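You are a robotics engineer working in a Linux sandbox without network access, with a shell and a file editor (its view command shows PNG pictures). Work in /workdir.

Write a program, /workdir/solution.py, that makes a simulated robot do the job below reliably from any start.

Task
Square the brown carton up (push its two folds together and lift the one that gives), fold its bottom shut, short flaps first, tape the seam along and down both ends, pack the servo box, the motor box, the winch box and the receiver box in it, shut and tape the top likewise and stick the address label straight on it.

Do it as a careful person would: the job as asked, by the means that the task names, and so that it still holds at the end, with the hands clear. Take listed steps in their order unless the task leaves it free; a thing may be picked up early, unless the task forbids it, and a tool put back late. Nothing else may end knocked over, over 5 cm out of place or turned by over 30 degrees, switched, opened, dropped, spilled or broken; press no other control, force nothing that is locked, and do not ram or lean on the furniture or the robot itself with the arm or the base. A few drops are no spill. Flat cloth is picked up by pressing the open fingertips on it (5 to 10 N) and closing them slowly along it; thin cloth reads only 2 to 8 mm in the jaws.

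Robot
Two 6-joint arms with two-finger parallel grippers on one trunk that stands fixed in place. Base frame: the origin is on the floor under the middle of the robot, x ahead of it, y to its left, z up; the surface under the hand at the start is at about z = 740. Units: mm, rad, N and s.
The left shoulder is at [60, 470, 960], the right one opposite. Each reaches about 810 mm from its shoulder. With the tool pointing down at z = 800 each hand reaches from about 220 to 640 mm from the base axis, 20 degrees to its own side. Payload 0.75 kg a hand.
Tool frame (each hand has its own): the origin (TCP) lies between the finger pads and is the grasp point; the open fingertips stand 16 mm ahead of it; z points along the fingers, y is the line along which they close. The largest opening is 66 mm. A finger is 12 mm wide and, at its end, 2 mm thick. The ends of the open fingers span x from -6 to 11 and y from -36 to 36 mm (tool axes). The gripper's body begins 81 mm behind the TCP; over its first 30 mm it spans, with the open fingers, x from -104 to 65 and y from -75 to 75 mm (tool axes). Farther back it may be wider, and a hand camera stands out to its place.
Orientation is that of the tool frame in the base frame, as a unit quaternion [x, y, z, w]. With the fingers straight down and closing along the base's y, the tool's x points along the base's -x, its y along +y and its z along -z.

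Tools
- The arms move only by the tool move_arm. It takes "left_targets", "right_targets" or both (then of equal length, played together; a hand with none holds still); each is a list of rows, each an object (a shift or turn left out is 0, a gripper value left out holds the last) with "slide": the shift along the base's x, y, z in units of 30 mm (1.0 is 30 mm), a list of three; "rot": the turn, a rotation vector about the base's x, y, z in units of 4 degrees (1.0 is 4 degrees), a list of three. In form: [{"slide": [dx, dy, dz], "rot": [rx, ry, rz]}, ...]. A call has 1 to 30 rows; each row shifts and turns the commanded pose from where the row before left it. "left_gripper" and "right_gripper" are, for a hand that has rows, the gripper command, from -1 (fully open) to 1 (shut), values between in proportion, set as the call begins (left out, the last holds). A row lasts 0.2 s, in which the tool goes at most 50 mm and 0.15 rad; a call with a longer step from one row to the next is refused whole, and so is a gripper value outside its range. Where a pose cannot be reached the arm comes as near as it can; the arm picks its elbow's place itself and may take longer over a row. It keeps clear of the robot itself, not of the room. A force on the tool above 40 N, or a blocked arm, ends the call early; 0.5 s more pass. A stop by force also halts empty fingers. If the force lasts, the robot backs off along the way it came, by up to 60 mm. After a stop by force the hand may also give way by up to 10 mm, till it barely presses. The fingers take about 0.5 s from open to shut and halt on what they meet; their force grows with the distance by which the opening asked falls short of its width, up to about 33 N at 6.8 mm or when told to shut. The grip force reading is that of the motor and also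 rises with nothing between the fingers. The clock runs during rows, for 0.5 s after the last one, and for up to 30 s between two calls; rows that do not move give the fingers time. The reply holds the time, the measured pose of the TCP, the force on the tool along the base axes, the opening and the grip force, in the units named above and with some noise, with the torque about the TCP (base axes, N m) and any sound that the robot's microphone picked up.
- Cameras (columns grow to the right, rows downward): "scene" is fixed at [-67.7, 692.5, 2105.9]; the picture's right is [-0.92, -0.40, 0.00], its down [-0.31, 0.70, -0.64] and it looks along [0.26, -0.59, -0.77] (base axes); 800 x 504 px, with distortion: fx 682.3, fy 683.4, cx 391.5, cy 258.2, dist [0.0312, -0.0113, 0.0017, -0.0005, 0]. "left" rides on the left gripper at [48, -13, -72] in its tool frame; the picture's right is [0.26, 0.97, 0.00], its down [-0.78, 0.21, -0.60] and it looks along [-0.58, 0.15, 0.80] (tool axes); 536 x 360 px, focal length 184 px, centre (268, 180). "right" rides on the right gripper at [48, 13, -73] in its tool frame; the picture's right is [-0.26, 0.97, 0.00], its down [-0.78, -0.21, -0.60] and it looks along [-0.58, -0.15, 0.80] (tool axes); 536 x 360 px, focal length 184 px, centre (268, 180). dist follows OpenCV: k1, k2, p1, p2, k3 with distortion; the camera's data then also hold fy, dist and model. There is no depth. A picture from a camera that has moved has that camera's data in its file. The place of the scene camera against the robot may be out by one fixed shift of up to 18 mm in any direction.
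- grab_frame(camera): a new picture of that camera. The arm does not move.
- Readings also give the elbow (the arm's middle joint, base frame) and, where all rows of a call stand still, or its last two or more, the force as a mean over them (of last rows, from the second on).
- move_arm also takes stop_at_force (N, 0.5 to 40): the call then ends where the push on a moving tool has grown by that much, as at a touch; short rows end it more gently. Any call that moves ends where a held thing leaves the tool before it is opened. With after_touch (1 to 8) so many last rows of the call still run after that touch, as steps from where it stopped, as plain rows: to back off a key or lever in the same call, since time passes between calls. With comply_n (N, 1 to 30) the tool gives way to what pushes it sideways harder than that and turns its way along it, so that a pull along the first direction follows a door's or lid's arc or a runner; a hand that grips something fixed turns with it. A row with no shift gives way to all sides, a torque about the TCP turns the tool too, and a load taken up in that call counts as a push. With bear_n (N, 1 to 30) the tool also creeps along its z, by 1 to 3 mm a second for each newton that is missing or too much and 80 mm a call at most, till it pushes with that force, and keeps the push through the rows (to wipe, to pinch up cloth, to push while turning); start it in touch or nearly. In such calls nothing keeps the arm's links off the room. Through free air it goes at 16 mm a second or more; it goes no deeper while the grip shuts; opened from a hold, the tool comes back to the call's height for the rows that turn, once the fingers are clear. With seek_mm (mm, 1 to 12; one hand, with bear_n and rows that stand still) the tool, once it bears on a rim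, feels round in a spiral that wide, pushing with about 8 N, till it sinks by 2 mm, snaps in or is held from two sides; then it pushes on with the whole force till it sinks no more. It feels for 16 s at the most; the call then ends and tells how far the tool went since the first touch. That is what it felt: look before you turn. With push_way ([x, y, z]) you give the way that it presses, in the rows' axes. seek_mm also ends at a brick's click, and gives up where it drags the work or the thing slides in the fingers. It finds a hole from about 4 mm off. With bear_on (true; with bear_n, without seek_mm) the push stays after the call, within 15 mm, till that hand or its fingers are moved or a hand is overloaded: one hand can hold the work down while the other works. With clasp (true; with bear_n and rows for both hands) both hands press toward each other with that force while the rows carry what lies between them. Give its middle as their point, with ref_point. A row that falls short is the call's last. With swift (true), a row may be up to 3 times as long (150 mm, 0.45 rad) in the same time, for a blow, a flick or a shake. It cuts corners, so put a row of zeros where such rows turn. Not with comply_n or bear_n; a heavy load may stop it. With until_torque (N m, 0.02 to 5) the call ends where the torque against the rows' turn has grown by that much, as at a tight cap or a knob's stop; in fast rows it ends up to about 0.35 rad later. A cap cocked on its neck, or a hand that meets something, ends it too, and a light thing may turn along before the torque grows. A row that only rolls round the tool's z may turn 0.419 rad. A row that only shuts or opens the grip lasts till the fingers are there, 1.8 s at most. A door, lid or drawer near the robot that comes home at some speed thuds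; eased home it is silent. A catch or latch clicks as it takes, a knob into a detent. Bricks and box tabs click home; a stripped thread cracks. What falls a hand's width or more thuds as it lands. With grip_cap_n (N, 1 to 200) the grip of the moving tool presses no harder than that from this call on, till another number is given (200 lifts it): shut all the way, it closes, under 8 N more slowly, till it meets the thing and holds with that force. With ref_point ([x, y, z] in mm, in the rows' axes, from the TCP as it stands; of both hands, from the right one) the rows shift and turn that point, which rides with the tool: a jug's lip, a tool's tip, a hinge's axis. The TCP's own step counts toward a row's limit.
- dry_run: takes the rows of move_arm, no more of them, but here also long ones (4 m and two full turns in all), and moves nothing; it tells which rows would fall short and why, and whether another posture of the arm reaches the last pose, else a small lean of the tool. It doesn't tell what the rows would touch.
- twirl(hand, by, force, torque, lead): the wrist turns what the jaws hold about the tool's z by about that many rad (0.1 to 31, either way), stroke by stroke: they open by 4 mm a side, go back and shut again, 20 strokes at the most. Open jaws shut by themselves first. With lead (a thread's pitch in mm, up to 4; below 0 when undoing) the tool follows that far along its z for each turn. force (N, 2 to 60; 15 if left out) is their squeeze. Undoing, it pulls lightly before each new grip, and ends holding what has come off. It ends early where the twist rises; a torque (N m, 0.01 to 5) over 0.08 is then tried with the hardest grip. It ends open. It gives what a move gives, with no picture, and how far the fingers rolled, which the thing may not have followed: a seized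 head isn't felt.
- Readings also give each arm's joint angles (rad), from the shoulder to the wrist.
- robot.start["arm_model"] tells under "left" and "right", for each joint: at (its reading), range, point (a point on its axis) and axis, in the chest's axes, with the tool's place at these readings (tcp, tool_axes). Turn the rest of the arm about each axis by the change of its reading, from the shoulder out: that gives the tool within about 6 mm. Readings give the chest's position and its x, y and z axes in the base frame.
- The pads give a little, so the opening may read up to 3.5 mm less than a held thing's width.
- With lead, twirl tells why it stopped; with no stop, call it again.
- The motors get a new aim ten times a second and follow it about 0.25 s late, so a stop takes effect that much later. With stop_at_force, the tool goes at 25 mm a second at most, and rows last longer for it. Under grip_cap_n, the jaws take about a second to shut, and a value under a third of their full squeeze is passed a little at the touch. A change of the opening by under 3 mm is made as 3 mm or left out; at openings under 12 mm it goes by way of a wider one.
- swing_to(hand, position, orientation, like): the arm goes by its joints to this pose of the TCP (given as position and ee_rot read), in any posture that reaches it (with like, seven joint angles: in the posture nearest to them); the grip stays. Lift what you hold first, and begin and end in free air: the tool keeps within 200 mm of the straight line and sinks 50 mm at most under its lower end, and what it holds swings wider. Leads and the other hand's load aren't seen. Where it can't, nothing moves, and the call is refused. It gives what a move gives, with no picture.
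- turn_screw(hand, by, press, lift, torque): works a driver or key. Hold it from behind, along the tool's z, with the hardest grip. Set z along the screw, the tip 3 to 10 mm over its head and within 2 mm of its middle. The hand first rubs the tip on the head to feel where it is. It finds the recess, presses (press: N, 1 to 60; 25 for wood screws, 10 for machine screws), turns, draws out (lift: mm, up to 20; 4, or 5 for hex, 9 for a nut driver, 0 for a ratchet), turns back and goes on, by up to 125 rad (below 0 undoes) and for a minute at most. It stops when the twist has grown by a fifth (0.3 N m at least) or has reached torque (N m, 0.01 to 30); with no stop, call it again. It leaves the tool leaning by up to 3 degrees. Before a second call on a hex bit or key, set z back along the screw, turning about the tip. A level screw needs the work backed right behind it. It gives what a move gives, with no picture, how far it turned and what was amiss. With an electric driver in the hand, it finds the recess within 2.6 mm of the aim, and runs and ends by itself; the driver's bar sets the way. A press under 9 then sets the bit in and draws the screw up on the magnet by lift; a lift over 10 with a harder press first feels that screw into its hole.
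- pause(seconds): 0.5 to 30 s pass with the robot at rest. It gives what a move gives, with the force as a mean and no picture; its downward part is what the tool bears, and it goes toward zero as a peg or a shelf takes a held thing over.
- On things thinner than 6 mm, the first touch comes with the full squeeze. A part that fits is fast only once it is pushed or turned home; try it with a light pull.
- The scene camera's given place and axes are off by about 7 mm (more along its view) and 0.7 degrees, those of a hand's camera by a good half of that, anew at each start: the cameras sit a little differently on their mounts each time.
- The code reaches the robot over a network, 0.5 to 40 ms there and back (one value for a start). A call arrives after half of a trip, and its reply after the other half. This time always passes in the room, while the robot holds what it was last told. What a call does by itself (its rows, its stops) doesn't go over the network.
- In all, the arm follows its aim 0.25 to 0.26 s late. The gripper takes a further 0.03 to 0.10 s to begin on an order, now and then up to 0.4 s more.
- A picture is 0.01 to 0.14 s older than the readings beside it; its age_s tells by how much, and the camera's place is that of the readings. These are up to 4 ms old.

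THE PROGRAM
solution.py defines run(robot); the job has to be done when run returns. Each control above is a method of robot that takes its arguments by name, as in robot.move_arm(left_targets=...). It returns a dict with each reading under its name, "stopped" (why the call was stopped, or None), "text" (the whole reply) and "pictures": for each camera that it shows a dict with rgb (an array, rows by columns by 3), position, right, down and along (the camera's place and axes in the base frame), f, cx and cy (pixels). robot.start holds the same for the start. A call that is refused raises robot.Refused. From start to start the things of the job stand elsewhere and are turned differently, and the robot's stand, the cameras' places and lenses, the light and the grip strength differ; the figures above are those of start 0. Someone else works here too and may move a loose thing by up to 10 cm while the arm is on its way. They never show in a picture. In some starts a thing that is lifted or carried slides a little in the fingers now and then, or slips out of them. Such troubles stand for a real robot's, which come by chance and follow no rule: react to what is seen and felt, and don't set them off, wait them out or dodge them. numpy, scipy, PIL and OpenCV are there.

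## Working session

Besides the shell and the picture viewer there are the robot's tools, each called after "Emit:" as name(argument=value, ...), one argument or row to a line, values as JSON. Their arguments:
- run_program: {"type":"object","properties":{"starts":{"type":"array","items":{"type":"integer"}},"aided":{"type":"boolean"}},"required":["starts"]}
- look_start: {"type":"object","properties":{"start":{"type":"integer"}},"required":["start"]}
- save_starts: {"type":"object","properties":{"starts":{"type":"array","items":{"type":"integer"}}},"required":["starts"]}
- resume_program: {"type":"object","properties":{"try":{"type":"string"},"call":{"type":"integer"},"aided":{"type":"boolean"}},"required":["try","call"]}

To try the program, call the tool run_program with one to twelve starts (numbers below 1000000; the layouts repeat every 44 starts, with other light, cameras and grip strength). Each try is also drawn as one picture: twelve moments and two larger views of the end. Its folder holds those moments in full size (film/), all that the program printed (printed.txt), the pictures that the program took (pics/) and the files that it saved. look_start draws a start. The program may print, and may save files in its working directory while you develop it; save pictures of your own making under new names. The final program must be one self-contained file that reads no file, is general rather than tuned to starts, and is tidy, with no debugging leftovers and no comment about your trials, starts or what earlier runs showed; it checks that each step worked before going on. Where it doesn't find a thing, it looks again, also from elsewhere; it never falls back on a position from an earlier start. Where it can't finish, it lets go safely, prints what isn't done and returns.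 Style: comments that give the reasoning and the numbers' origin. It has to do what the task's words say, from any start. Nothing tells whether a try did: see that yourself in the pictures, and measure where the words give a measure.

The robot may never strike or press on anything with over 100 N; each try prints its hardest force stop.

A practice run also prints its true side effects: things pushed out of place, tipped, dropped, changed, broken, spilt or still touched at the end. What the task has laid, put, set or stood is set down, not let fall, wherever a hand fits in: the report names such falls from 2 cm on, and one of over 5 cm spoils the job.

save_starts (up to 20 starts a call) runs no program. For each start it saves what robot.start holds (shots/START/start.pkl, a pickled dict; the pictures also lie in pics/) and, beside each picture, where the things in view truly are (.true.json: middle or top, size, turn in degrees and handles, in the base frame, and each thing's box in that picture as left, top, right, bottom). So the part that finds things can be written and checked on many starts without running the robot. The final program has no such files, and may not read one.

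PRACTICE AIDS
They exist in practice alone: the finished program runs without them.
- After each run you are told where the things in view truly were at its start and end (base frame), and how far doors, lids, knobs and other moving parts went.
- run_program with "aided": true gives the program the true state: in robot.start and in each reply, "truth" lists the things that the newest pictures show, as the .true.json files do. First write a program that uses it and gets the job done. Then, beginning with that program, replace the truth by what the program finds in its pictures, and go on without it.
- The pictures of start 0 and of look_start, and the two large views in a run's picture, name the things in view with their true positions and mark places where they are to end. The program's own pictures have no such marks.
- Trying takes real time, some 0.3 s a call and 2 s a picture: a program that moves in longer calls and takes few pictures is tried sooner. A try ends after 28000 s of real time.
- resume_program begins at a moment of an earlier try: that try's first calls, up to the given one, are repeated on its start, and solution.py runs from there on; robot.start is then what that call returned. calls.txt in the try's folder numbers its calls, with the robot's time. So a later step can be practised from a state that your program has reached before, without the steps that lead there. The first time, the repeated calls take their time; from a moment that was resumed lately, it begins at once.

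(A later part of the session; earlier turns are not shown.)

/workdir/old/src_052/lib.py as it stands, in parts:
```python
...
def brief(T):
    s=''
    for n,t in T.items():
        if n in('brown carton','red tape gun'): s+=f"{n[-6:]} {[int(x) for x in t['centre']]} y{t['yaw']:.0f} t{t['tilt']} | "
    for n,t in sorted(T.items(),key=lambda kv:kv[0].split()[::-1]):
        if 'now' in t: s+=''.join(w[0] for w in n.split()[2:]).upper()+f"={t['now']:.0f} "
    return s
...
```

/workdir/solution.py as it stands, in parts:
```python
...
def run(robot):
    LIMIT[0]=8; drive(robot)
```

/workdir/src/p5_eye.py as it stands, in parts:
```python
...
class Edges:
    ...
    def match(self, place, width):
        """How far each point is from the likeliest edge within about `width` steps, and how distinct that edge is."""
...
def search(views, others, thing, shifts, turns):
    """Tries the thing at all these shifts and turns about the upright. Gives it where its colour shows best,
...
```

View /workdir/v/a.png

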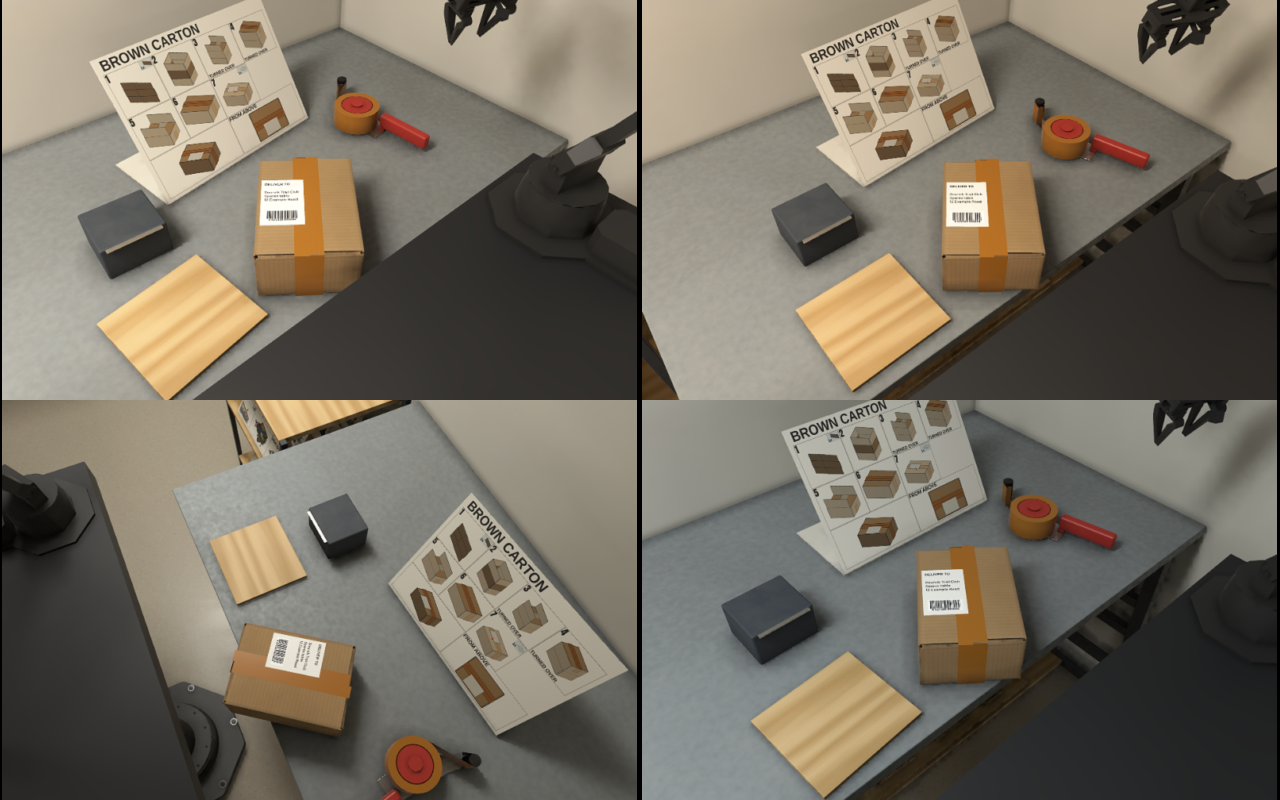

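```bash
cd /workdir; sed -n '/^def run_tape/,/^# ----.*turning/p' src/p8_steps.py; head -5 runs/121_start21/calls.txt | cut -c1-200; sed -n 336,352p runs/121_start21/calls.txt | cut -c1-120; cat runs/121_start21/pics/886_right.json
```

```text
def run_tape(job):
    """One strip: up the right end, along the seam and down the left end. A stop is the gun's angle and the roller's x and z."""
    body, left, right = job.body, job.left, job.right
    plain, aside, deeper = right.width, 0, 0
    # The twist at which the roller pushes hard enough; a weak grip gives much more.
    enough = np.interp(right.squeeze, (22, 26, 31), (21, 14, 7.5))

    def roll(stop, twist=0, depth=0, **options):
        """Gives what was heard. The push takes the soft arm off the seam by some 10 mm, which is made up for."""
        nonlocal aside
        K, pose = job.carton.rim, aimed(job, *stop)
        pose = Pose(pose.p + K.R @ vec(depth, -aside, 0), turn(-twist * RAD * K.R[:, 1]) @ pose.R)
        body.push(right, [pose] * options.pop('rows', 1), **options)
        aside = np.clip(aside + K.local(job.pose('tape gun')(ROLLER))[1], -16, 16)
        return body.reply.get('heard', '')

    def on_top(x, force, rows=1):
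        if twist_of(right.width - plain) > 10:
            raise Trouble('the roller has jammed')
        return roll((86, x, TOP), rows=rows, step=7, bear_n=force, push_way=[0, 0, -1])

    def on_end(side, angle, z, twist=enough):
        """Sideways the joints' friction hides the push. But held aslant, the gun twists in the jaws like a spring, which sets it.

        A degree of twist is 2 mm at the roller.
        """
        nonlocal deeper
        heard = roll((angle, side * END, z), -side * twist, -side * deeper, step=3)
        deeper = np.clip(deeper + 1.5 * (twist - twist_of(right.width - plain)), -8, 16)
        return heard

    def free(*stops):
        nonlocal aside, deeper
        right.lag, aside, deeper = np.zeros(6), 0, 3
        for stop in stops:
            body.carry(right, [aimed(job, *stop)], step=5, within=3)

    def ease_off():
        """Bearing down has left the arm's aim some 18 mm inside the card."""
        body.carry(right, [right.pose.shifted(Z * 18)], within=None, step=7)

    free((128, END + 14, -66), (128, END + 3, -66))
    job.unchecked = True
    for z in (-70, -70, -40, -8):
        on_end(1, 126, z)
    # The roller has to be well over the edge before it is pressed down, or it drops behind it and jams.
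    free((126, END + 6, -2), (116, END + 3, TOP + 12))
    # The tape takes from about 4 N on, and only within 15 mm of the seam; twisting may have swivelled the gun by that much.
    for force in (5.5, 6.5, 8):
        free((86, END - 31, TOP + 10))
        sight_gun(job)
        free((86, END - 31, TOP + 6))
        # The push builds up slowly, so the roller first stands.
        if 'rip' in on_top(END - 31, force, 8) + on_top(65, force):
            break
        ease_off()
    else:
        raise Trouble('the tape does not take')
    for x in (20, -20):
        on_top(x, force)

    # The tape now holds the flaps. The left hand makes way, and holds the carton beside the seam.
    job.lift_off(left)
    pin_down(job, job.carton.rim, ((-70, 62), (-50, 62)), leans((-60, -75, -90), (45, 55, 65), (0, 180), job.carton.rim.R))
    for x in (-70, 18 - END):
        on_top(x, force)
    # Twisting, the gun creeps out of the jaws. On the top the roller's height is known, which tells how far.
    gun = job.pose('tape gun')
    job.accept('tape gun', Thing(SHAPES['tape gun'], gun.shifted(Z * (TOP - 1 - job.carton.rim.local(gun(ROLLER))[2]))))
    ease_off()
    free((70, 8 - END, TOP + 6))
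    sight_gun(job)
    free((45, -END - 4, TOP), (35, -END - 3, -8))
    # The first touch is made straight on: turning the hand to meet the twist would lift a free roller over the edge.
    heard = roll((35, -END, -8), depth=9, step=3)
    # The roller stands till tape is heard to come off the roll.
    for twist in enough + vec(0, 0, 3, 6):
        heard += on_end(-1, 36, -13, twist)
        if 'rip' in heard:
            break
    for z in (-30, -48):
        on_end(-1, 36, z, twist)
    # Tipped forward, the gun brings its blade on to the tape.
    for angle in (48, 54, 60):
        if 'snap' in on_end(-1, angle, -50):
            break
    free((58, -END - 30, -46), (58, -END - 40, 30))
    body.carry(right, [aimed(job, 75, -END - 40, 110)], step=15)
    job.lift_off(left)
    retreat(body, left, Z * 35)


def pin_down(job, top, spots, axes=None):
    """The left fingertips press on one of these spots of a level face, and stay there.

    They lie side by side; one under the other, the lower one's thin end would dig into the card.
    """
    job.body.hands({job.left: 0})
    paths = [[placed(TIP, R, top([x, y, z])) for z in (35, 7)] for x, y in spots
             for R in axes or leans((-55, -80, -105), (40, 52, 64), (0, 180))]
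    job.body.go(job.left, job.reach(job.left, paths, job.everything(), []).path[1], step=8)
    job.bear(job.left, 20)


def tape_shows(job, view):
    """For three spots down each end and twelve along the seam: whether the view shows tape on them."""
    spots = [(side * (LONG + CARD) / 2, z) for side in (-1, 1) for z in (-12, -26, -40)] + [(x, CARD) for x in range(-110, 111, 20)]
    points = job.carton.rim([[(x, y, z) for y in (-12, 12, -40, 40)] for x, z in spots])
    pixels, depth = view.pixels(points), view.camera().local(points)[..., 2]
    clear = (np.abs(view.cast(job.things(), pixels.reshape(-1, 2))[0].reshape(depth.shape) - depth) < 12) & (sampled(view.clear, pixels) > 0.99)
    looks = sampled(cv2.blur(view.image, (3, 3)), pixels)
    orange, light = tint(looks).sum(-1), looks[..., 0]
    # Tape is more orange than the card beside it by 0.2 to 0.7, bare card by under 0.06. Only tape glares.
    return clear.all(1) & ((orange[:, :2].min(1) - orange[:, 2:].mean(1) > 0.12) | (light[:, :2].min(1) > 1.15 * light[:, 2:].max(1)))


def check_tape(job):
    """The hands look at the ends and the seam till tape has shown all along."""
    K, shown, before = job.carton.rim, np.zeros(18, bool), job.carton
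    job.carton = before.folded(dict.fromkeys(before.upper_flaps, np.pi / 2))
    job.taped.add(before.up)
    seam, end, askance = (40, 0, (15, 30), 0), (115, -15, (45, 55), 20), (115, -15, (40, 60), 45)
    # Half in the glare of a lamp, tape looks like card; so there are more views than it mostly takes.
    for arm, (x, z, tilts, aside) in zip((job.left, job.left, job.right, job.right, job.left, job.right),
                                         (seam, end, end, seam, askance, askance)):
        inward = K.yaw / RAD + 180 * (arm is job.right) - aside
        try:
            view = job.look(arm, K([-arm.side * x, 0, z]), (inward - 15, inward, inward + 15), tilts, (210, 270), gaze=10)
        except Trouble:
            continue
        job.track('carton', [view], 3)
        shown |= tape_shows(job, view)
        if shown.all():
            break
    job.unchecked = False
    # A gap in the strip is two spots long at the least; a single one may have been hidden.
    if shown[:6].all() and shown[6:].sum() > 10:
        job.sealed.add(before.up)
    elif shown[6:].sum() < 6:
        job.taped.remove(before.up)
        job.carton = before


def shut_and_tape(job):
    fold_shut(job)
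    for attempt in range(3):
        try:
            take_gun(job)
            job.enter(tape_plan(job))
            sight_gun(job)
            # Held by less of its handle, the gun gives way under the roller's push.
            if attempt < 2 and abs(job.held['tape gun'][1].inv()(TIP)[2] - gun_grip(SLANT)(TIP)[2]) > 12:
                raise Trouble('the tape gun has slid in the jaws')
            break
        except Trouble:
            if attempt == 2:
                raise
            let_go(job, job.right)
    run_tape(job)
    put_gun_back(job)


# ---------------------------------------------------------------- turning the carton over
1 3.8 s move_arm
2 6.2 s move_arm
3 6.2 s grab_frame
4 10.3 s move_arm
5 10.3 s grab_frame
336 531.9 s grab_frame
337 532.0 s grab_frame
338 532.1 s grab_frame
339 532.2 s grab_frame
340 537.3 s move_arm
341 538.8 s move_arm
342 538.8 s grab_frame
343 541.7 s move_arm
344 541.7 s grab_frame
345 544.2 s move_arm
346 545.9 s move_arm
347 545.9 s grab_frame
348 546.1 s grab_frame
349 546.1 s grab_frame
350 546.1 s grab_frame
351 546.4 s grab_frame
352 546.4 s grab_frame
{"position": [420.5, -245.0, 1039.0], "right": [-0.0799, -0.8435, -0.5312], "down": [-0.9156, -0.1486, 0.3737], "along": [-0.3942, 0.5162, -0.7604], "f": 183.7, "cx": 268.0, "cy": 180.0, "age_s": 0.046}
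```

```bash
cd /workdir; cat > t47.py <<'E'
# montage of the tape-check pictures (and the last picture) of each try of a run, from pics/ alone
import sys,glob,re,cv2,numpy as np
rows=[]
for d in sorted(sum((glob.glob(f'/workdir/runs/{a.replace("/","_start")}') + glob.glob(f'/workdir/runs/{a}_start*') for a in sys.argv[1:]),[])):
    kinds=[l.split()[-1] for l in open(d+'/calls.txt') if re.match(r'\d+ ',l)]
    pics=sorted((int(re.search(r'/(\d+)_',f[len(d)+4:])[1]),f) for f in glob.glob(d+'/pics/*.png'))
    grabs=[k+1 for k,x in enumerate(kinds) if x=='grab_frame']; pics=[f for n,f in pics if n>0]
    assert len(pics)==len(grabs),(len(pics),len(grabs))
    single=lambda n:kinds[n-2]!='grab_frame'
    seq=[(n,f,f.split('_')[-1][0]) for n,f in zip(grabs,pics)]; tiles=[]
    for i in range(len(seq)-2):
        a=seq[i:i+3]
        if a[0][0]>200 and ''.join(x[2] for x in a)=='llr' and all(single(x[0]) for x in a) and seq[i-1][2]!='l' or 0:
            if a[2][0]-a[0][0]<16: tiles+=[(n,f) for n,f,_ in a]
    ims=[]
    for n,f in tiles:
        im=cv2.imread(f)[0:250,128:408].copy(); cv2.putText(im,f'{d.split("/")[-1]} {n}',(2,12),0,.45,(0,255,255),1); ims.append(im)
    for k in range(0,max(len(ims),1),6): rows.append(np.hstack((ims[k:k+6]+[np.zeros((250,280,3),np.uint8)]*6)[:6]))
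cv2.imwrite('/workdir/v/a.png',np.vstack(rows))
E
python t47.py 121
```

```text
(no output)
```

View /workdir/v/a.png

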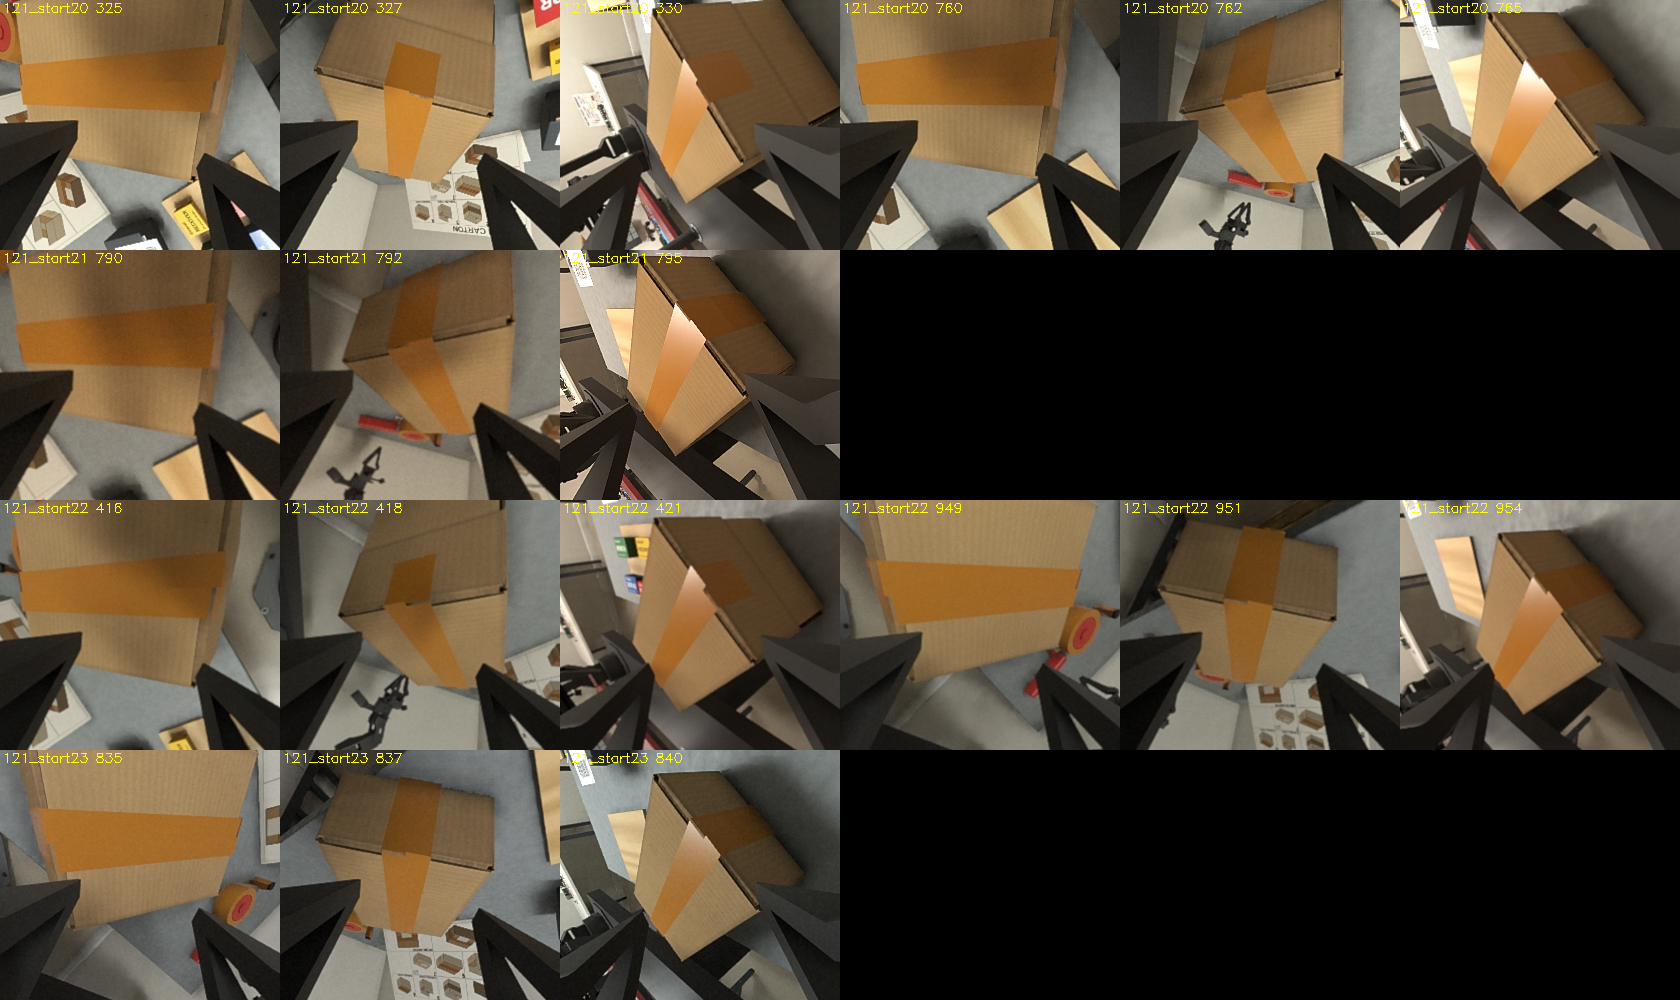

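```bash
cd /workdir; sed -i "s/ and seq\[i-1\]\[2\]!='l' or 0:/:/" t47.py; cp -r src old/src_122; cat > brief.py <<'E'
# brief.py run: only the eventful lines
import sys,subprocess,re
out=subprocess.run(['python','/workdir/lg.py',*sys.argv[1:]],capture_output=True,text=True).stdout.split('\n')
for l in out:
    if re.match(r' +(right|left) room (-?\d+)',l):
        m=re.match(r' +\w+ room (-?\d+).*slack (\d+)',l)
        if int(m[1])>-2 and int(m[2])>10: continue
    m=re.match(r' \d+ .*?(\d+)%/',l)
    if m:
        e=re.search(r'err\[(.*?)\] y(\S+)',l)
        if int(m[1])>50 and not(e and (max(abs(int(v)) for v in e[1].split(','))>9 or 'gun' not in l and abs(float(e[2]))>5) or ' T[' in l): continue
    if re.match(r' \d+ hunt .* no$',l) or l.startswith('==') or re.match(r' \d+ hunt [slr]+ found',l) and 'err' in l and max(abs(int(v)) for v in re.search(r'err\[(.*?)\]',l)[1].split(','))<6: continue
    print(l)
E
```

```text
(no output)
```

Emit:
run_program(
  starts=[44,60,61,51],
  aided=true,
)

```text
start 44: the program ran to its end; ended at 1421 s after 963 calls; force stops 0; side effects: none; picture: runs/122_start44/film.png
truly, at the start (base frame, mm): brown carton middle [350.0, -270.0, 742.0], turned -95.0 degrees; servo box middle [294.0, 46.0, 765.0], turned -92.0 degrees; brown carton inside top [306.0, -266.0, 828.0], turned -95.0 degrees; motor box middle [291.0, -54.0, 769.0], turned -92.0 degrees; winch box middle [388.0, 42.0, 767.0], turned -92.0 degrees; receiver box middle [385.0, -58.0, 761.0], turned -92.0 degrees; address label middle [529.0, -4.0, 815.0], turned -90.0 degrees; brown carton back bottom flap middle [242.0, -431.0, 752.0], turned to 0.0 degrees (shut 90.0, open 0.0); brown carton back wall middle [335.0, -439.0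, 752.0], turned to 178.0 degrees (shut 90.0, open 0.0); brown carton front bottom flap middle [257.0, -262.0, 742.0], turned to 0.0 degrees (shut 90.0, open 0.0); brown carton left bottom flap middle [264.0, -227.0, 749.0], turned to 0.0 degrees (shut 90.0, open 0.0); brown carton left wall middle [353.0, -235.0, 749.0], turned to 2.0 degrees (shut 90.0, open 0.0); goods board middle [339.0, -6.0, 744.0], turned -92.0 degrees; brown carton back top flap middle [429.0, -447.0, 752.0], turned to 0.0 degrees (shut 90.0, open 0.0); brown carton front top flap middle [444.0, -278.0, 742.0], turned to 0.0 degrees (shut 90.0, open 0.0); brown carton left top flap middle [443.0, -243.0, 749.0], turned to 0.0 degrees (shut 90.0, open 0.0)
truly, at the end (base frame, mm): brown carton middle [297.0, -344.0, 792.0], turned 142.0 degrees; address label middle [374.0, -242.0, 845.0], turned -127.0 degrees; brown carton front top flap middle [324.0, -309.0, 843.0], turned to 90.1 degrees (shut 90.0, open 0.0); brown carton left top flap middle [412.0, -323.0, 839.0], turned to 89.9 degrees (shut 90.0, open 0.0); brown carton left wall middle [446.0, -349.0, 792.0], turned to 89.3 degrees (shut 90.0, open 0.0); red tape gun middle [446.0, -651.0, 769.0], turned 14.0 degrees; brown carton back top flap middle [376.0, -239.0, 843.0], turned to 90.1 degrees (shut 90.0, open 0.0); brown carton right top flap middle [288.0, -226.0, 839.0], turned to 89.9 degrees (shut 90.0, open 0.0); brown carton back wall middle [402.0, -205.0, 792.0], turned to 90.7 degrees (shut 90.0, open 0.0); brown carton right wall middle [253.0, -200.0, 792.0], turned to 89.3 degrees (shut 90.0, open 0.0)
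truly, parts that move: brown carton back bottom flap turns from 90 (shut) to 0 (open) degrees: 0 at the start, -13.3 to 90.3 on the way, 90 at the end; brown carton back wall turns from 90 (shut) to 0 (open) degrees: 178 at the start, 45 to 178 on the way, 90.7 at the end; brown carton front bottom flap turns from 90 (shut) to 0 (open) degrees: 0 at the start, -0.5 to 90.3 on the way, 90 at the end; brown carton left bottom flap turns from 90 (shut) to 0 (open) degrees: 0 at the start, -41.6 to 97 on the way, 89.7 at the end; brown carton left wall turns from 90 (shut) to 0 (open) degrees: 2 at the start, 2 to 112.6 on the way, 89.3 at the end; brown carton back top flap turns from 90 (shut) to 0 (open) degrees: 0 at the start, 0 to 90.3 on the way, 90.1 at the end; brown carton front top flap turns from 90 (shut) to 0 (open) degrees: 0 at the start, -16.9 to 90.3 on the way, 90.1 at the end; brown carton left top flap turns from 90 (shut) to 0 (open) degrees: 0 at the start, -0.2 to 105.3 on the way, 89.9 at the end
DONE

start 60: the program ran to its end; ended at 1786 s after 1262 calls; force stops 0; side effects: none; picture: runs/122_start60/film.png
truly, at the start (base frame, mm): brown carton middle [395.0, -48.0, 742.0], turned -90.0 degrees; servo box middle [285.0, 250.0, 765.0], turned -94.0 degrees; brown carton inside top [350.0, -48.0, 828.0], turned -90.0 degrees; motor box middle [278.0, 150.0, 769.0], turned -94.0 degrees; winch box middle [379.0, 244.0, 767.0], turned -94.0 degrees; receiver box middle [372.0, 144.0, 761.0], turned -94.0 degrees; address label middle [519.0, 182.0, 815.0], turned -90.0 degrees; goods board middle [328.0, 197.0, 744.0], turned -94.0 degrees; label feeder middle [545.0, 182.0, 777.0], turned -90.0 degrees; brown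 carton left bottom flap middle [305.0, -13.0, 749.0], turned to 0.0 degrees (shut 90.0, open 0.0); brown carton left wall middle [395.0, -13.0, 749.0], turned to 2.0 degrees (shut 90.0, open 0.0); brown carton front bottom flap middle [301.0, -48.0, 742.0], turned to 0.0 degrees (shut 90.0, open 0.0); brown carton left top flap middle [485.0, -13.0, 749.0], turned to 0.0 degrees (shut 90.0, open 0.0); brown carton back bottom flap middle [301.0, -218.0, 752.0], turned to 0.0 degrees (shut 90.0, open 0.0); brown carton back wall middle [395.0, -218.0, 752.0], turned to 178.0 degrees (shut 90.0, open 0.0); brown carton front top flap middle [489.0, -48.0, 742.0], turned to 0.0 degrees (shut 90.0, open 0.0)
truly, at the end (base frame, mm): brown carton middle [400.0, -59.0, 792.0], turned -37.0 degrees; address label middle [375.0, -94.0, 846.0], turned -126.0 degrees; red tape gun middle [422.0, -406.0, 769.0], turned 12.0 degrees; brown carton back top flap middle [325.0, -165.0, 843.0], turned to 89.8 degrees (shut 90.0, open 0.0); brown carton right top flap middle [413.0, -177.0, 839.0], turned to 89.9 degrees (shut 90.0, open 0.0); brown carton back wall middle [299.0, -200.0, 792.0], turned to 90.8 degrees (shut 90.0, open 0.0)
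truly, parts that move: brown carton left bottom flap turns from 90 (shut) to 0 (open) degrees: 0 at the start, -30.4 to 98.7 on the way, 89.7 at the end; brown carton left wall turns from 90 (shut) to 0 (open) degrees: 2 at the start, 2 to 135 on the way, 89.2 at the end; brown carton front bottom flap turns from 90 (shut) to 0 (open) degrees: 0 at the start, -2.1 to 90.3 on the way, 89.9 at the end; brown carton left top flap turns from 90 (shut) to 0 (open) degrees: 0 at the start, 0 to 93.4 on the way, 89.9 at the end; brown carton back bottom flap turns from 90 (shut) to 0 (open) degrees: 0 at the start, -15.4 to 90.3 on the way, 90 at the end; brown carton back wall turns from 90 (shut) to 0 (open) degrees: 178 at the start, 45 to 178 on the way, 90.8 at the end; brown carton front top flap turns from 90 (shut) to 0 (open) degrees: 0 at the start, -17 to 90.3 on the way, 90.2 at the end; brown carton back top flap turns from 90 (shut) to 0 (open) degrees: 0 at the start, -3.9 to 90.3 on the way, 89.8 at the end
DONE

start 61: the program ran to its end; ended at 1469 s after 973 calls; force stops 0; side effects: none; picture: runs/122_start61/film.png
truly, at the start (base frame, mm): brown carton middle [465.0, -215.0, 742.0], turned -79.0 degrees; servo box middle [389.0, 111.0, 765.0], turned -93.0 degrees; brown carton inside top [421.0, -224.0, 828.0], turned -79.0 degrees; motor box middle [384.0, 11.0, 769.0], turned -93.0 degrees; winch box middle [483.0, 107.0, 767.0], turned -93.0 degrees; receiver box middle [478.0, 7.0, 761.0], turned -93.0 degrees; address label middle [619.0, 32.0, 815.0], turned -90.0 degrees; goods board middle [434.0, 59.0, 744.0], turned -93.0 degrees; brown carton left bottom flap middle [370.0, -198.0, 749.0], turned to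 0.0 degrees (shut 90.0, open 0.0); brown carton front bottom flap middle [373.0, -233.0, 742.0], turned to 0.0 degrees (shut 90.0, open 0.0); brown carton left wall middle [458.0, -181.0, 749.0], turned to 2.0 degrees (shut 90.0, open 0.0); label feeder middle [645.0, 32.0, 777.0], turned -90.0 degrees; brown carton back bottom flap middle [406.0, -400.0, 752.0], turned to 0.0 degrees (shut 90.0, open 0.0); brown carton left top flap middle [546.0, -163.0, 749.0], turned to 0.0 degrees (shut 90.0, open 0.0); brown carton front top flap middle [557.0, -197.0, 742.0], turned to 0.0 degrees (shut 90.0, open 0.0); brown carton back wall middle [498.0, -382.0, 752.0], turned to 178.0 degrees (shut 90.0, open 0.0)
truly, at the end (base frame, mm): brown carton middle [328.0, -233.0, 876.0], turned -78.0 degrees; winch box middle [483.0, 107.0, 767.0], turned -93.0 degrees; receiver box middle [478.0, 7.0, 761.0], turned -93.0 degrees; address label middle [619.0, 32.0, 815.0], turned -90.0 degrees; brown carton right bottom flap middle [430.0, -294.0, 923.0], turned to 89.7 degrees (shut 90.0, open 0.0); brown carton right wall middle [438.0, -337.0, 876.0], turned to 88.3 degrees (shut 90.0, open 0.0); brown carton left wall middle [389.0, -98.0, 876.0], turned to 88.3 degrees (shut 90.0, open 0.0); brown carton left bottom flap middle [396.0, -141.0, 923.0], turned to 89.7 degrees (shut 90.0, open 0.0); brown carton back bottom flap middle [456.0, -211.0, 927.0], turned to 89.9 degrees (shut 90.0, open 0.0); brown carton left top flap middle [389.0, -98.0, 787.0], turned to 0.0 degrees (shut 90.0, open 0.0); brown carton right top flap middle [438.0, -337.0, 787.0], turned to -0.0 degrees (shut 90.0, open 0.0); brown carton front bottom flap middle [370.0, -224.0, 927.0],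 turned to 90.0 degrees (shut 90.0, open 0.0); brown carton back wall middle [499.0, -202.0, 876.0], turned to 91.7 degrees (shut 90.0, open 0.0); goods board middle [434.0, 59.0, 744.0], turned -93.0 degrees; brown carton back top flap middle [499.0, -202.0, 783.0], turned to -0.2 degrees (shut 90.0, open 0.0); brown carton front top flap middle [328.0, -233.0, 783.0], turned to 0.9 degrees (shut 90.0, open 0.0)
truly, parts that move: brown carton left bottom flap turns from 90 (shut) to 0 (open) degrees: 0 at the start, -29.2 to 97.2 on the way, 89.7 at the end; brown carton front bottom flap turns from 90 (shut) to 0 (open) degrees: 0 at the start, -1.5 to 90.3 on the way, 90 at the end; brown carton left wall turns from 90 (shut) to 0 (open) degrees: 2 at the start, 2 to 135 on the way, 88.3 at the end; brown carton back bottom flap turns from 90 (shut) to 0 (open) degrees: 0 at the start, -15.3 to 90.3 on the way, 89.9 at the end; brown carton left top flap turns from 90 (shut) to 0 (open) degrees: 0 at the start, 0 to 0 on the way, 0 at the end; brown carton front top flap turns from 90 (shut) to 0 (open) degrees: 0 at the start, -3.6 to 1.3 on the way, 0.9 at the end; brown carton back wall turns from 90 (shut) to 0 (open) degrees: 178 at the start, 45 to 178 on the way, 91.7 at the end; brown carton right bottom flap turns from 90 (shut) to 0 (open) degrees: -0 at the start, -1 to 106.2 on the way, 89.7 at the end
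FAILED Trouble('one of its steps fails again and again')

start 51: the program ran to its end; ended at 977 s after 648 calls; force stops 1, the hardest at 40 N; side effects: post winch is still touched; picture: runs/122_start51/film.png
truly, at the start (base frame, mm): brown carton middle [442.0, -161.0, 742.0], turned -93.0 degrees; servo box middle [386.0, 157.0, 765.0], turned -91.0 degrees; brown carton inside top [397.0, -158.0, 828.0], turned -93.0 degrees; motor box middle [383.0, 57.0, 769.0], turned -91.0 degrees; winch box middle [479.0, 154.0, 767.0], turned -91.0 degrees; receiver box middle [477.0, 55.0, 761.0], turned -91.0 degrees; address label middle [630.0, 86.0, 815.0], turned -91.0 degrees; goods board middle [431.0, 106.0, 744.0], turned -91.0 degrees; brown carton back bottom flap middle [338.0, -325.0, 752.0], turned to 0.0 degrees (shut 90.0, open 0.0); brown carton front bottom flap middle [348.0, -155.0, 742.0], turned to 0.0 degrees (shut 90.0, open 0.0); brown carton left bottom flap middle [354.0, -121.0, 749.0], turned to 0.0 degrees (shut 90.0, open 0.0); brown carton back wall middle [431.0, -331.0, 752.0], turned to 178.0 degrees (shut 90.0, open 0.0); brown carton left wall middle [444.0, -126.0, 749.0], turned to 2.0 degrees (shut 90.0, open 0.0); brown carton right bottom flap middle [340.0, -360.0, 745.0], turned to -0.0 degrees (shut 90.0, open 0.0); brown carton right wall middle [429.0, -366.0, 745.0], turned to 2.0 degrees (shut 90.0, open 0.0); brown carton back top flap middle [525.0, -336.0, 752.0], turned to 0.0 degrees (shut 90.0, open 0.0)
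truly, at the end (base frame, mm): brown carton middle [451.0, -363.0, 792.0], turned -33.0 degrees; servo box middle [452.0, -469.0, 763.0], turned -33.0 degrees; brown carton inside top [405.0, -436.0, 748.0], turned -33.0 degrees; motor box middle [359.0, -405.0, 767.0], turned -33.0 degrees; winch box middle [353.0, -528.0, 1011.0], turned 168.0 degrees; receiver box middle [475.0, 56.0, 761.0], turned -92.0 degrees; address label middle [630.0, 86.0, 815.0], turned -91.0 degrees; brown carton back top flap middle [362.0, -511.0, 886.0], turned to 1.1 degrees (shut 90.0, open 0.0); brown carton left top flap middle [304.0, -372.0, 882.0], turned to -0.0 degrees (shut 90.0, open 0.0); brown carton right top flap middle [505.0, -500.0, 882.0], turned to 6.8 degrees (shut 90.0, open 0.0); brown carton back wall middle [362.0, -512.0, 793.0], turned to 91.6 degrees (shut 90.0, open 0.0); brown carton front top flap middle [453.0, -361.0, 886.0], turned to -2.9 degrees (shut 90.0, open 0.0); brown carton left wall middle [304.0, -372.0, 793.0], turned to 88.4 degrees (shut 90.0, open 0.0); brown carton right wall middle [509.0, -503.0, 793.0], turned to 88.4 degrees (shut 90.0, open 0.0); brown carton back bottom flap middle [385.0, -475.0, 742.0], turned to 89.9 degrees (shut 90.0, open 0.0); brown carton left bottom flap middle [341.0, -394.0, 746.0], turned to 89.7 degrees (shut 90.0, open 0.0)
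truly, parts that move: brown carton back bottom flap turns from 90 (shut) to 0 (open) degrees: 0 at the start, -15.8 to 90.3 on the way, 89.9 at the end; brown carton front bottom flap turns from 90 (shut) to 0 (open) degrees: 0 at the start, -0.3 to 90.3 on the way, 90 at the end; brown carton left bottom flap turns from 90 (shut) to 0 (open) degrees: 0 at the start, -39 to 96 on the way, 89.7 at the end; brown carton back wall turns from 90 (shut) to 0 (open) degrees: 178 at the start, 45 to 178 on the way, 91.6 at the end; brown carton left wall turns from 90 (shut) to 0 (open) degrees: 2 at the start, 2 to 111.3 on the way, 88.4 at the end; brown carton right bottom flap turns from 90 (shut) to 0 (open) degrees: -0 at the start, -0 to 106.7 on the way, 89.7 at the end; brown carton right wall turns from 90 (shut) to 0 (open) degrees: 2 at the start, 2 to 135 on the way, 88.4 at the end; brown carton back top flap turns from 90 (shut) to 0 (open) degrees: 0 at the start, 0 to 4.5 on the way, 1.1 at the end
FAILED Abort('too many troubles')
```

```bash
cd /workdir; python brief.py 122 | cut -c1-200
```

```text
##### 122_start44
gauge [3,1,0] bo maxerr 3
40 crack_carton 21 0
72 crack_carton 23 -3; 98 crack_carton 18 2; 124 open_carton; 149 tip_up bottom [352,-294]
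 164 hunt motor slr found [284,-33,769] y0 | err[-3,1,0] y0
167 shift_carton [352,-274]; 181 square_up [352,-274]; 181 draw_square [352,-274]; 201 crease_short
215 fold_shorts
229 fold_first_long
246 fold_second_long
261 hold_seam; 277 take_gun
299 run_tape
>>307 r
>>321 r 322 r 323 r 324 r 325 r 333 r 334 r
>>348 r 349 r 351 snap
362 put_gun_back
386 check_tape
404 slide_shut [380,-276]; 421 lay_down [395,-276]; 455 tip_up top [345,-424]
 470 slr 344/91%/1.6 t[342,-422,794] y-94 W89 ft-5 rt5 | err[-12,-9,-2] y3 W1 T[1. 0.1 0.1]
472 pack_box servo box
504 pack_box motor box; 529 pack_box motor box
565 pack_box winch box; 587 pack_box winch box
619 pack_box receiver box; 643 pack_box receiver box
677 shift_carton [352,-274]; 690 fold_shorts
708 fold_first_long
746 fold_second_long
 759 slr 206/79%/1.9 t[341,-270,794] y-128 W89 ft91 lt105 bt21 rt91 | err[-11,4,2] y0 W-1 lt=90
759 hold_seam; 775 take_gun
796 run_tape
>>800 r 801 r 802 rsnapr 803 rr
>>815 r 816 r 817 r 818 r 828 rr 829 r
>>839 r 840 r 841 r 842 snaprsnap
853 put_gun_back
 861 gun sr 61/41%/5.5! [432,-654,974] y-40 held[66,-12,-4][-2,5,7] | err[20,21,-14] y24
875 check_tape
895 take_label; 908 stick_label
 921 loose rs 98/87%/2.4 [349,-227,951] y-38 held[-9,0,6] | err[-37,25,38] y0
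935 press_on
The label lies 3 mm from the middle of its flap and 1 degrees from straight.
DONE 30 min cpu 147
##### 122_start51
gauge [-3,1,0] b maxerr 3
40 crack_carton 21 0; 64 open_carton
94 tip_up bottom [425,-184]
114 shift_carton [425,-160]; 127 square_up [425,-160]; 127 draw_square [425,-160]; 149 crease_short; 164 fold_shorts; 178 fold_first_long; 198 fold_second_long
212 hold_seam; 227 take_gun
248 run_tape
>>255 r 256 rr
>>267 r 272 r 273 r 274 r 286 rr 287 r
>>299 r 300 r 301 r 302 snap
313 put_gun_back
336 check_tape
352 slide_shut [455,-166]; 366 lay_down [470,-166]; 401 tip_up top [430,-314]
431 pack_box servo box; 464 pack_box servo box
495 pack_box motor box
533 pack_box winch box; 560 pack_box winch box
 580 slr 304/12%/3.6! t[426,-320,794] y76 W89 rt7 | err[16,99,3] y12 W0 T[ 1. 0. -0.2]
 583 slr 302/16%/3.7! t[426,-320,794] y76 W89 rt7 | err[16,99,4] y12 W0 T[ 1. 0. -0.2]
 583 hunt slr found t[404,-434,794] y58 W88 rt6 | err[-6,-15,4] y-6 W0 T[ 1. 0. -0.2]
 583 slr 222/82%/2.3 t[405,-435,794] y58 W88 bt4 rt6 | err[-5,-15,4] y-6 W0 T[ 1. 0. -0.2]
583 put_box_back winch box
 592 winch slr 76/71%/4.0! [367,-57,793] y1 held[-4,0,28] | err[0,4,16] y1
>>598 stopped in row 1 (right hand): the force on the tool passed its limit at 40 N (the readings are L[0,-1,1] R[-2,-2,2]
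!!598 put_box_back: Trouble('the right hand was stopped or lost its hold') line [910, 919]
Once more, as the right hand was stopped or lost its hold.
599 put_box_back winch box
  !!599 put_box_back: Trouble('the right arm cannot reach its place') line [909]
600 put_box_back winch box
  !!600 put_box_back: Trouble('the right arm cannot reach its place') line [909]
601 put_box_back winch box
  !!601 put_box_back: Trouble('the right arm cannot reach its place') line [909]
 606 winch sr 54/65%/6.6! [344,-528,1031] y-102 held[-5,0,25] | err[-1,1,12] y-0
 606 winch sr 53/62%/7.1! [343,-528,1032] y-102 held[-5,0,24] | err[-2,1,13] y-0
606 pack_box winch box; 606 put_box_back winch box
  !!606 put_box_back: Trouble('the right arm cannot reach its place') line [909]
Once more, as the right arm cannot reach its place.
607 put_box_back winch box
  !!607 put_box_back: Trouble('the right arm cannot reach its place') line [909]
608 put_box_back winch box
  !!608 put_box_back: Trouble('the right arm cannot reach its place') line [909]
609 put_box_back winch box
  !!609 put_box_back: Trouble('the right arm cannot reach its place') line [909]
 613 winch sr 51/65%/6.7! [352,-525,1023] y-101 held[-5,1,23] | err[-2,0,15] y-0
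 613 winch sr 51/65%/6.8! [352,-525,1024] y-101 held[-4,1,23] | err[-2,0,16] y-0
613 pack_box winch box; 613 put_box_back winch box
  !!613 put_box_back: Trouble('the right arm cannot reach its place') line [909]
Once more, as the right arm cannot reach its place.
614 put_box_back winch box
  !!614 put_box_back: Trouble('the right arm cannot reach its place') line [909]
615 put_box_back winch box
  !!615 put_box_back: Trouble('the right arm cannot reach its place') line [909]
616 put_box_back winch box
  !!616 put_box_back: Trouble('the right arm cannot reach its place') line [909]
 620 winch sr 52/63%/6.8! [349,-527,1027] y-102 held[-5,1,23] | err[-3,1,15] y0
 620 winch sr 53/62%/6.9! [350,-527,1027] y-102 held[-5,1,23] | err[-2,1,15] y0
620 pack_box winch box; 620 put_box_back winch box
  !!620 put_box_back: Trouble('the right arm cannot reach its place') line [909]
Once more, as the right arm cannot reach its place.
621 put_box_back winch box
  !!621 put_box_back: Trouble('the right arm cannot reach its place') line [909]
622 put_box_back winch box
  !!622 put_box_back: Trouble('the right arm cannot reach its place') line [909]
623 put_box_back winch box
  !!623 put_box_back: Trouble('the right arm cannot reach its place') line [909]
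 627 winch sr 53/62%/6.8! [349,-527,1026] y-102 held[-5,0,23] | err[-2,1,15] y-0
627 pack_box winch box; 627 put_box_back winch box
  !!627 put_box_back: Trouble('the right arm cannot reach its place') line [909]
Once more, as the right arm cannot reach its place.
628 put_box_back winch box
  !!628 put_box_back: Trouble('the right arm cannot reach its place') line [909]
629 put_box_back winch box
  !!629 put_box_back: Trouble('the right arm cannot reach its place') line [909]
630 put_box_back winch box
  !!630 put_box_back: Trouble('the right arm cannot reach its place') line [909]
 634 winch sr 51/65%/6.9! [348,-525,1027] y-102 held[-5,0,23] | err[-3,1,14] y0
 634 winch sr 51/65%/6.9! [348,-525,1027] y-102 held[-5,0,23] | err[-3,1,14] y-0
634 pack_box winch box; 634 put_box_back winch box
  !!634 put_box_back: Trouble('the right arm cannot reach its place') line [909]
Once more, as the right arm cannot reach its place.
635 put_box_back winch box
  !!635 put_box_back: Trouble('the right arm cannot reach its place') line [909]
636 put_box_back winch box
  !!636 put_box_back: Trouble('the right arm cannot reach its place') line [909]
637 put_box_back winch box
  !!637 put_box_back: Trouble('the right arm cannot reach its place') line [909]
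 641 winch sr 53/62%/6.8! [346,-526,1026] y-102 held[-5,0,23] | err[-2,0,15] y-1
 641 winch sr 53/62%/6.8! [346,-526,1027] y-101 held[-5,1,23] | err[-2,0,16] y-0
641 pack_box winch box; 641 put_box_back winch box
  !!641 put_box_back: Trouble('the right arm cannot reach its place') line [909]
Once more, as the right arm cannot reach its place.
642 put_box_back winch box
  !!642 put_box_back: Trouble('the right arm cannot reach its place') line [909]
643 put_box_back winch box
  !!643 put_box_back: Trouble('the right arm cannot reach its place') line [909]
644 put_box_back winch box
  !!644 put_box_back: Trouble('the right arm cannot reach its place') line [909]
 648 winch sr 52/62%/6.8! [347,-526,1027] y-102 held[-4,1,23] | err[-3,1,16] y0
 648 winch sr 52/62%/6.8! [347,-526,1028] y-102 held[-4,1,22] | err[-3,1,17] y0
648 pack_box winch box; 648 put_box_back winch box
  !!648 put_box_back: Trouble('the right arm cannot reach its place') line [909]
Once more, as the right arm cannot reach its place.
FAILED Abort('too many troubles') 19 min cpu 111
##### 122_start60
gauge [2,0,0] bo maxerr 2
41 crack_carton 21 0
 85 hunt gun slr found [424,-429,769] y1 | err[0,2,0] y0
85 open_carton; 117 tip_up bottom [352,-137]
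134 shift_carton [352,-137]; 148 square_up [352,-137]; 148 draw_square [352,-137]; 166 crease_short; 182 fold_shorts; 203 fold_first_long; 216 fold_second_long
232 hold_seam; 245 take_gun
268 run_tape
>>276 r
>>289 snapr 290 r 291 r 292 r 301 rr 302 r
>>316 r 317 r 318 r 319 snap
329 put_gun_back
350 check_tape; 367 hold_seam; 378 take_gun
397 run_tape
>>404 r
>>419 snapr 420 r 421 r 422 r 430 rr 431 r
>>448 r 450 r 451 snap
461 put_gun_back
482 check_tape; 499 hold_seam; 509 take_gun
529 run_tape
>>536 r
>>549 r 550 r 551 r 552 r 553 r 560 r 561 r
>>575 r 576 r 577 r 578 snap
590 put_gun_back
612 check_tape
 623 hunt receiver slr found [348,164,771] y-12 | err[-2,1,10] y-11
626 slide_shut [371,-106]; 641 lay_down [386,-106]; 674 tip_up top [336,-201]
 692 hunt servo sr found [288,250,773] y-8 | err[1,0,8] y-4
692 pack_box servo box
  !!703 pack_box: Trouble('the servo box is not in the jaws') line [958, 936]
Once more, as the servo box is not in the jaws.
710 pack_box servo box
  !!717 pack_box: Trouble('the servo box is not in the jaws') line [958, 936]
Once more, as the servo box is not in the jaws.
724 pack_box servo box
 732 hunt servo sl found [293,246,765] y-5 | err[-1,-1,0] y-0
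757 pack_box servo box
786 pack_box servo box
807 pack_box servo box
844 pack_box motor box
 867 hunt motor srl found [272,1,762] y-1 | err[0,1,2] y-1
867 pack_box motor box
 882 motor sr 66/92%/3.0 [321,-206,973] y-12 held[3,0,8] | err[1,0,0] y81
 892 motor slr 39/95%/2.9 [290,-197,771] y7 | err[4,0,4] y-79
897 pack_box winch box; 918 pack_box winch box
 952 receiver slr 35/26%/4.9! [348,164,771] y-12 | err[-2,1,10] y-11
 952 hunt receiver slr found [348,162,761] y-5 | err[-2,-1,0] y-4
952 pack_box receiver box; 972 pack_box receiver box
1006 shift_carton [352,-137]; 1023 fold_shorts
1036 fold_first_long; 1049 fold_second_long; 1065 hold_seam; 1078 take_gun
1098 run_tape
>>1102 r 1104 rsnapr 1105 rr
>>1118 r 1119 r 1120 r 1121 rr 1130 r 1131 r
>>1146 r 1147 r 1148 r 1149 snaprsnap
1161 put_gun_back
1181 check_tape
1200 take_label; 1211 stick_label
 1219 loose rs 126/97%/2.1 [354,-84,948] y-37 held[1,0,2] | err[-35,25,37] y0
1233 press_on
The label lies 1 mm from the middle of its flap and 0 degrees from straight.
DONE 36 min cpu 145
##### 122_start61
gauge [0,3,0] bo maxerr 4
42 crack_carton 21 0; 72 open_carton
104 tip_up bottom [425,-228]
 120 slr 339/97%/1.6 b[418,-232,876] y10 W77 | err[-12,4,-3] y-7 W0 T[-1. -0.1 0.1]
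 123 slr 335/92%/1.6 b[418,-232,876] y10 W77 | err[-13,4,-3] y-7 W0 T[-1. -0.1 0.1]
123 shift_carton [425,-205]; 139 fold_shorts
 152 slr 252/10%/4.3! b[424,-202,876] y53 W78 lb90 rb90 | err[15,-1,-1] y-44 W53 lb=2 rb=2
  !!152 fold_shorts: Trouble('the carton has slid from under the fingers') line [383]
Once more, as the carton has slid from under the fingers.
 158 sr 86/45%/6.2! b[424,-202,876] y53 W78 lb90 rb90 | err[-48,17,-1] y-62 W26 lb=1 rb=1
 160 srr 223/26%/3.4! b[424,-202,876] y53 W78 lb90 rb90 | err[-48,17,-1] y-62 W26 lb=1 rb=1
 163 srrl 253/12%/3.9! b[424,-202,876] y53 W78 lb90 rb90 | err[-48,17,-1] y-62 W26 lb=1 rb=1
 165 srrlr 324/11%/3.0! b[424,-202,876] y53 W78 lb90 rb90 | err[-48,17,-1] y-62 W26 lb=1 rb=1
 167 srrlrl 434/8%/2.7! b[424,-202,876] y53 W78 lb90 rb90 | err[-48,17,-1] y-62 W26 lb=1 rb=1
 169 srrlrlr 596/12%/2.1! b[424,-202,876] y53 W78 lb90 rb90 | err[-48,17,-1] y-62 W26 lb=1 rb=1
169 shift_carton [425,-205]; 184 square_up [425,-205]; 184 draw_square [425,-205]; 201 crease_short; 218 fold_shorts; 236 fold_first_long; 251 fold_second_long
267 hold_seam; 281 take_gun
304 run_tape
>>312 r 327 snapr 328 r 329 r 330 r 339 rr 340 r
>>356 r 359 snap
370 put_gun_back
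391 check_tape; 409 hold_seam; 421 take_gun
444 run_tape
>>452 r
>>467 snapr 468 r 469 r 470 r 481 rr 482 r 498 r 500 r 501 snap
514 put_gun_back
535 check_tape; 553 hold_seam; 564 take_gun
587 run_tape
>>594 r
>>608 snapr 609 r 610 r 611 r 622 rr 623 r 639 r 640 r 642 snap
655 put_gun_back
676 check_tape; 694 hold_seam; 706 take_gun
728 run_tape
>>735 r
>>751 snapr 752 r 753 r 754 r 763 rr 764 r 780 r 782 r 788 snap
796 put_gun_back
  !!805 put_gun_back: Trouble('the right hand does not reach the tape gun') line [556, 527]
Once more, as the right hand does not reach the tape gun.
806 put_gun_back
830 check_tape
The tape on the carton's bottom could not be seen to be whole.
850 slide_shut [455,-210]
 865 slr 259/34%/1.6! b[456,-209,876] y11 W88 fb90 lb90 bb90 rb90 | err[55,5,-1] y-2 W-0
865 slide_shut [455,-210]
 879 slr 261/34%/1.6! b[454,-211,876] y10 W88 fb90 lb90 bb90 rb90 | err[50,7,-1] y-2 W-0
879 slide_shut [455,-210]
 893 slr 265/33%/1.6! b[455,-210,876] y10 W88 fb90 lb90 bb90 rb90 | err[50,6,-1] y-2 W-0
893 slide_shut [455,-210]
 906 slr 257/33%/1.6! b[454,-210,876] y10 W88 fb90 lb90 bb90 rb90 | err[46,5,-1] y-2 W-0
906 slide_shut [455,-210]
 921 slr 259/33%/1.6! b[454,-210,876] y10 W88 fb90 lb90 bb90 rb90 | err[45,6,-1] y-2 W-0
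921 slide_shut [455,-210]
 935 slr 261/34%/1.7! b[455,-210,876] y10 W88 fb90 lb90 bb90 rb90 | err[45,5,-1] y-2 W-0
935 slide_shut [455,-210]
 948 slr 270/35%/1.7! b[454,-210,876] y10 W88 fb90 lb90 bb90 rb90 | err[44,5,-1] y-2 W-0
948 slide_shut [455,-210]
 963 slr 262/36%/1.7! b[454,-210,876] y10 W88 fb90 lb90 bb90 rb90 | err[44,5,-1] y-2 W-0
963 slide_shut [455,-210]
FAILED Trouble('one of its steps fails again and again') 31 min cpu 168
```

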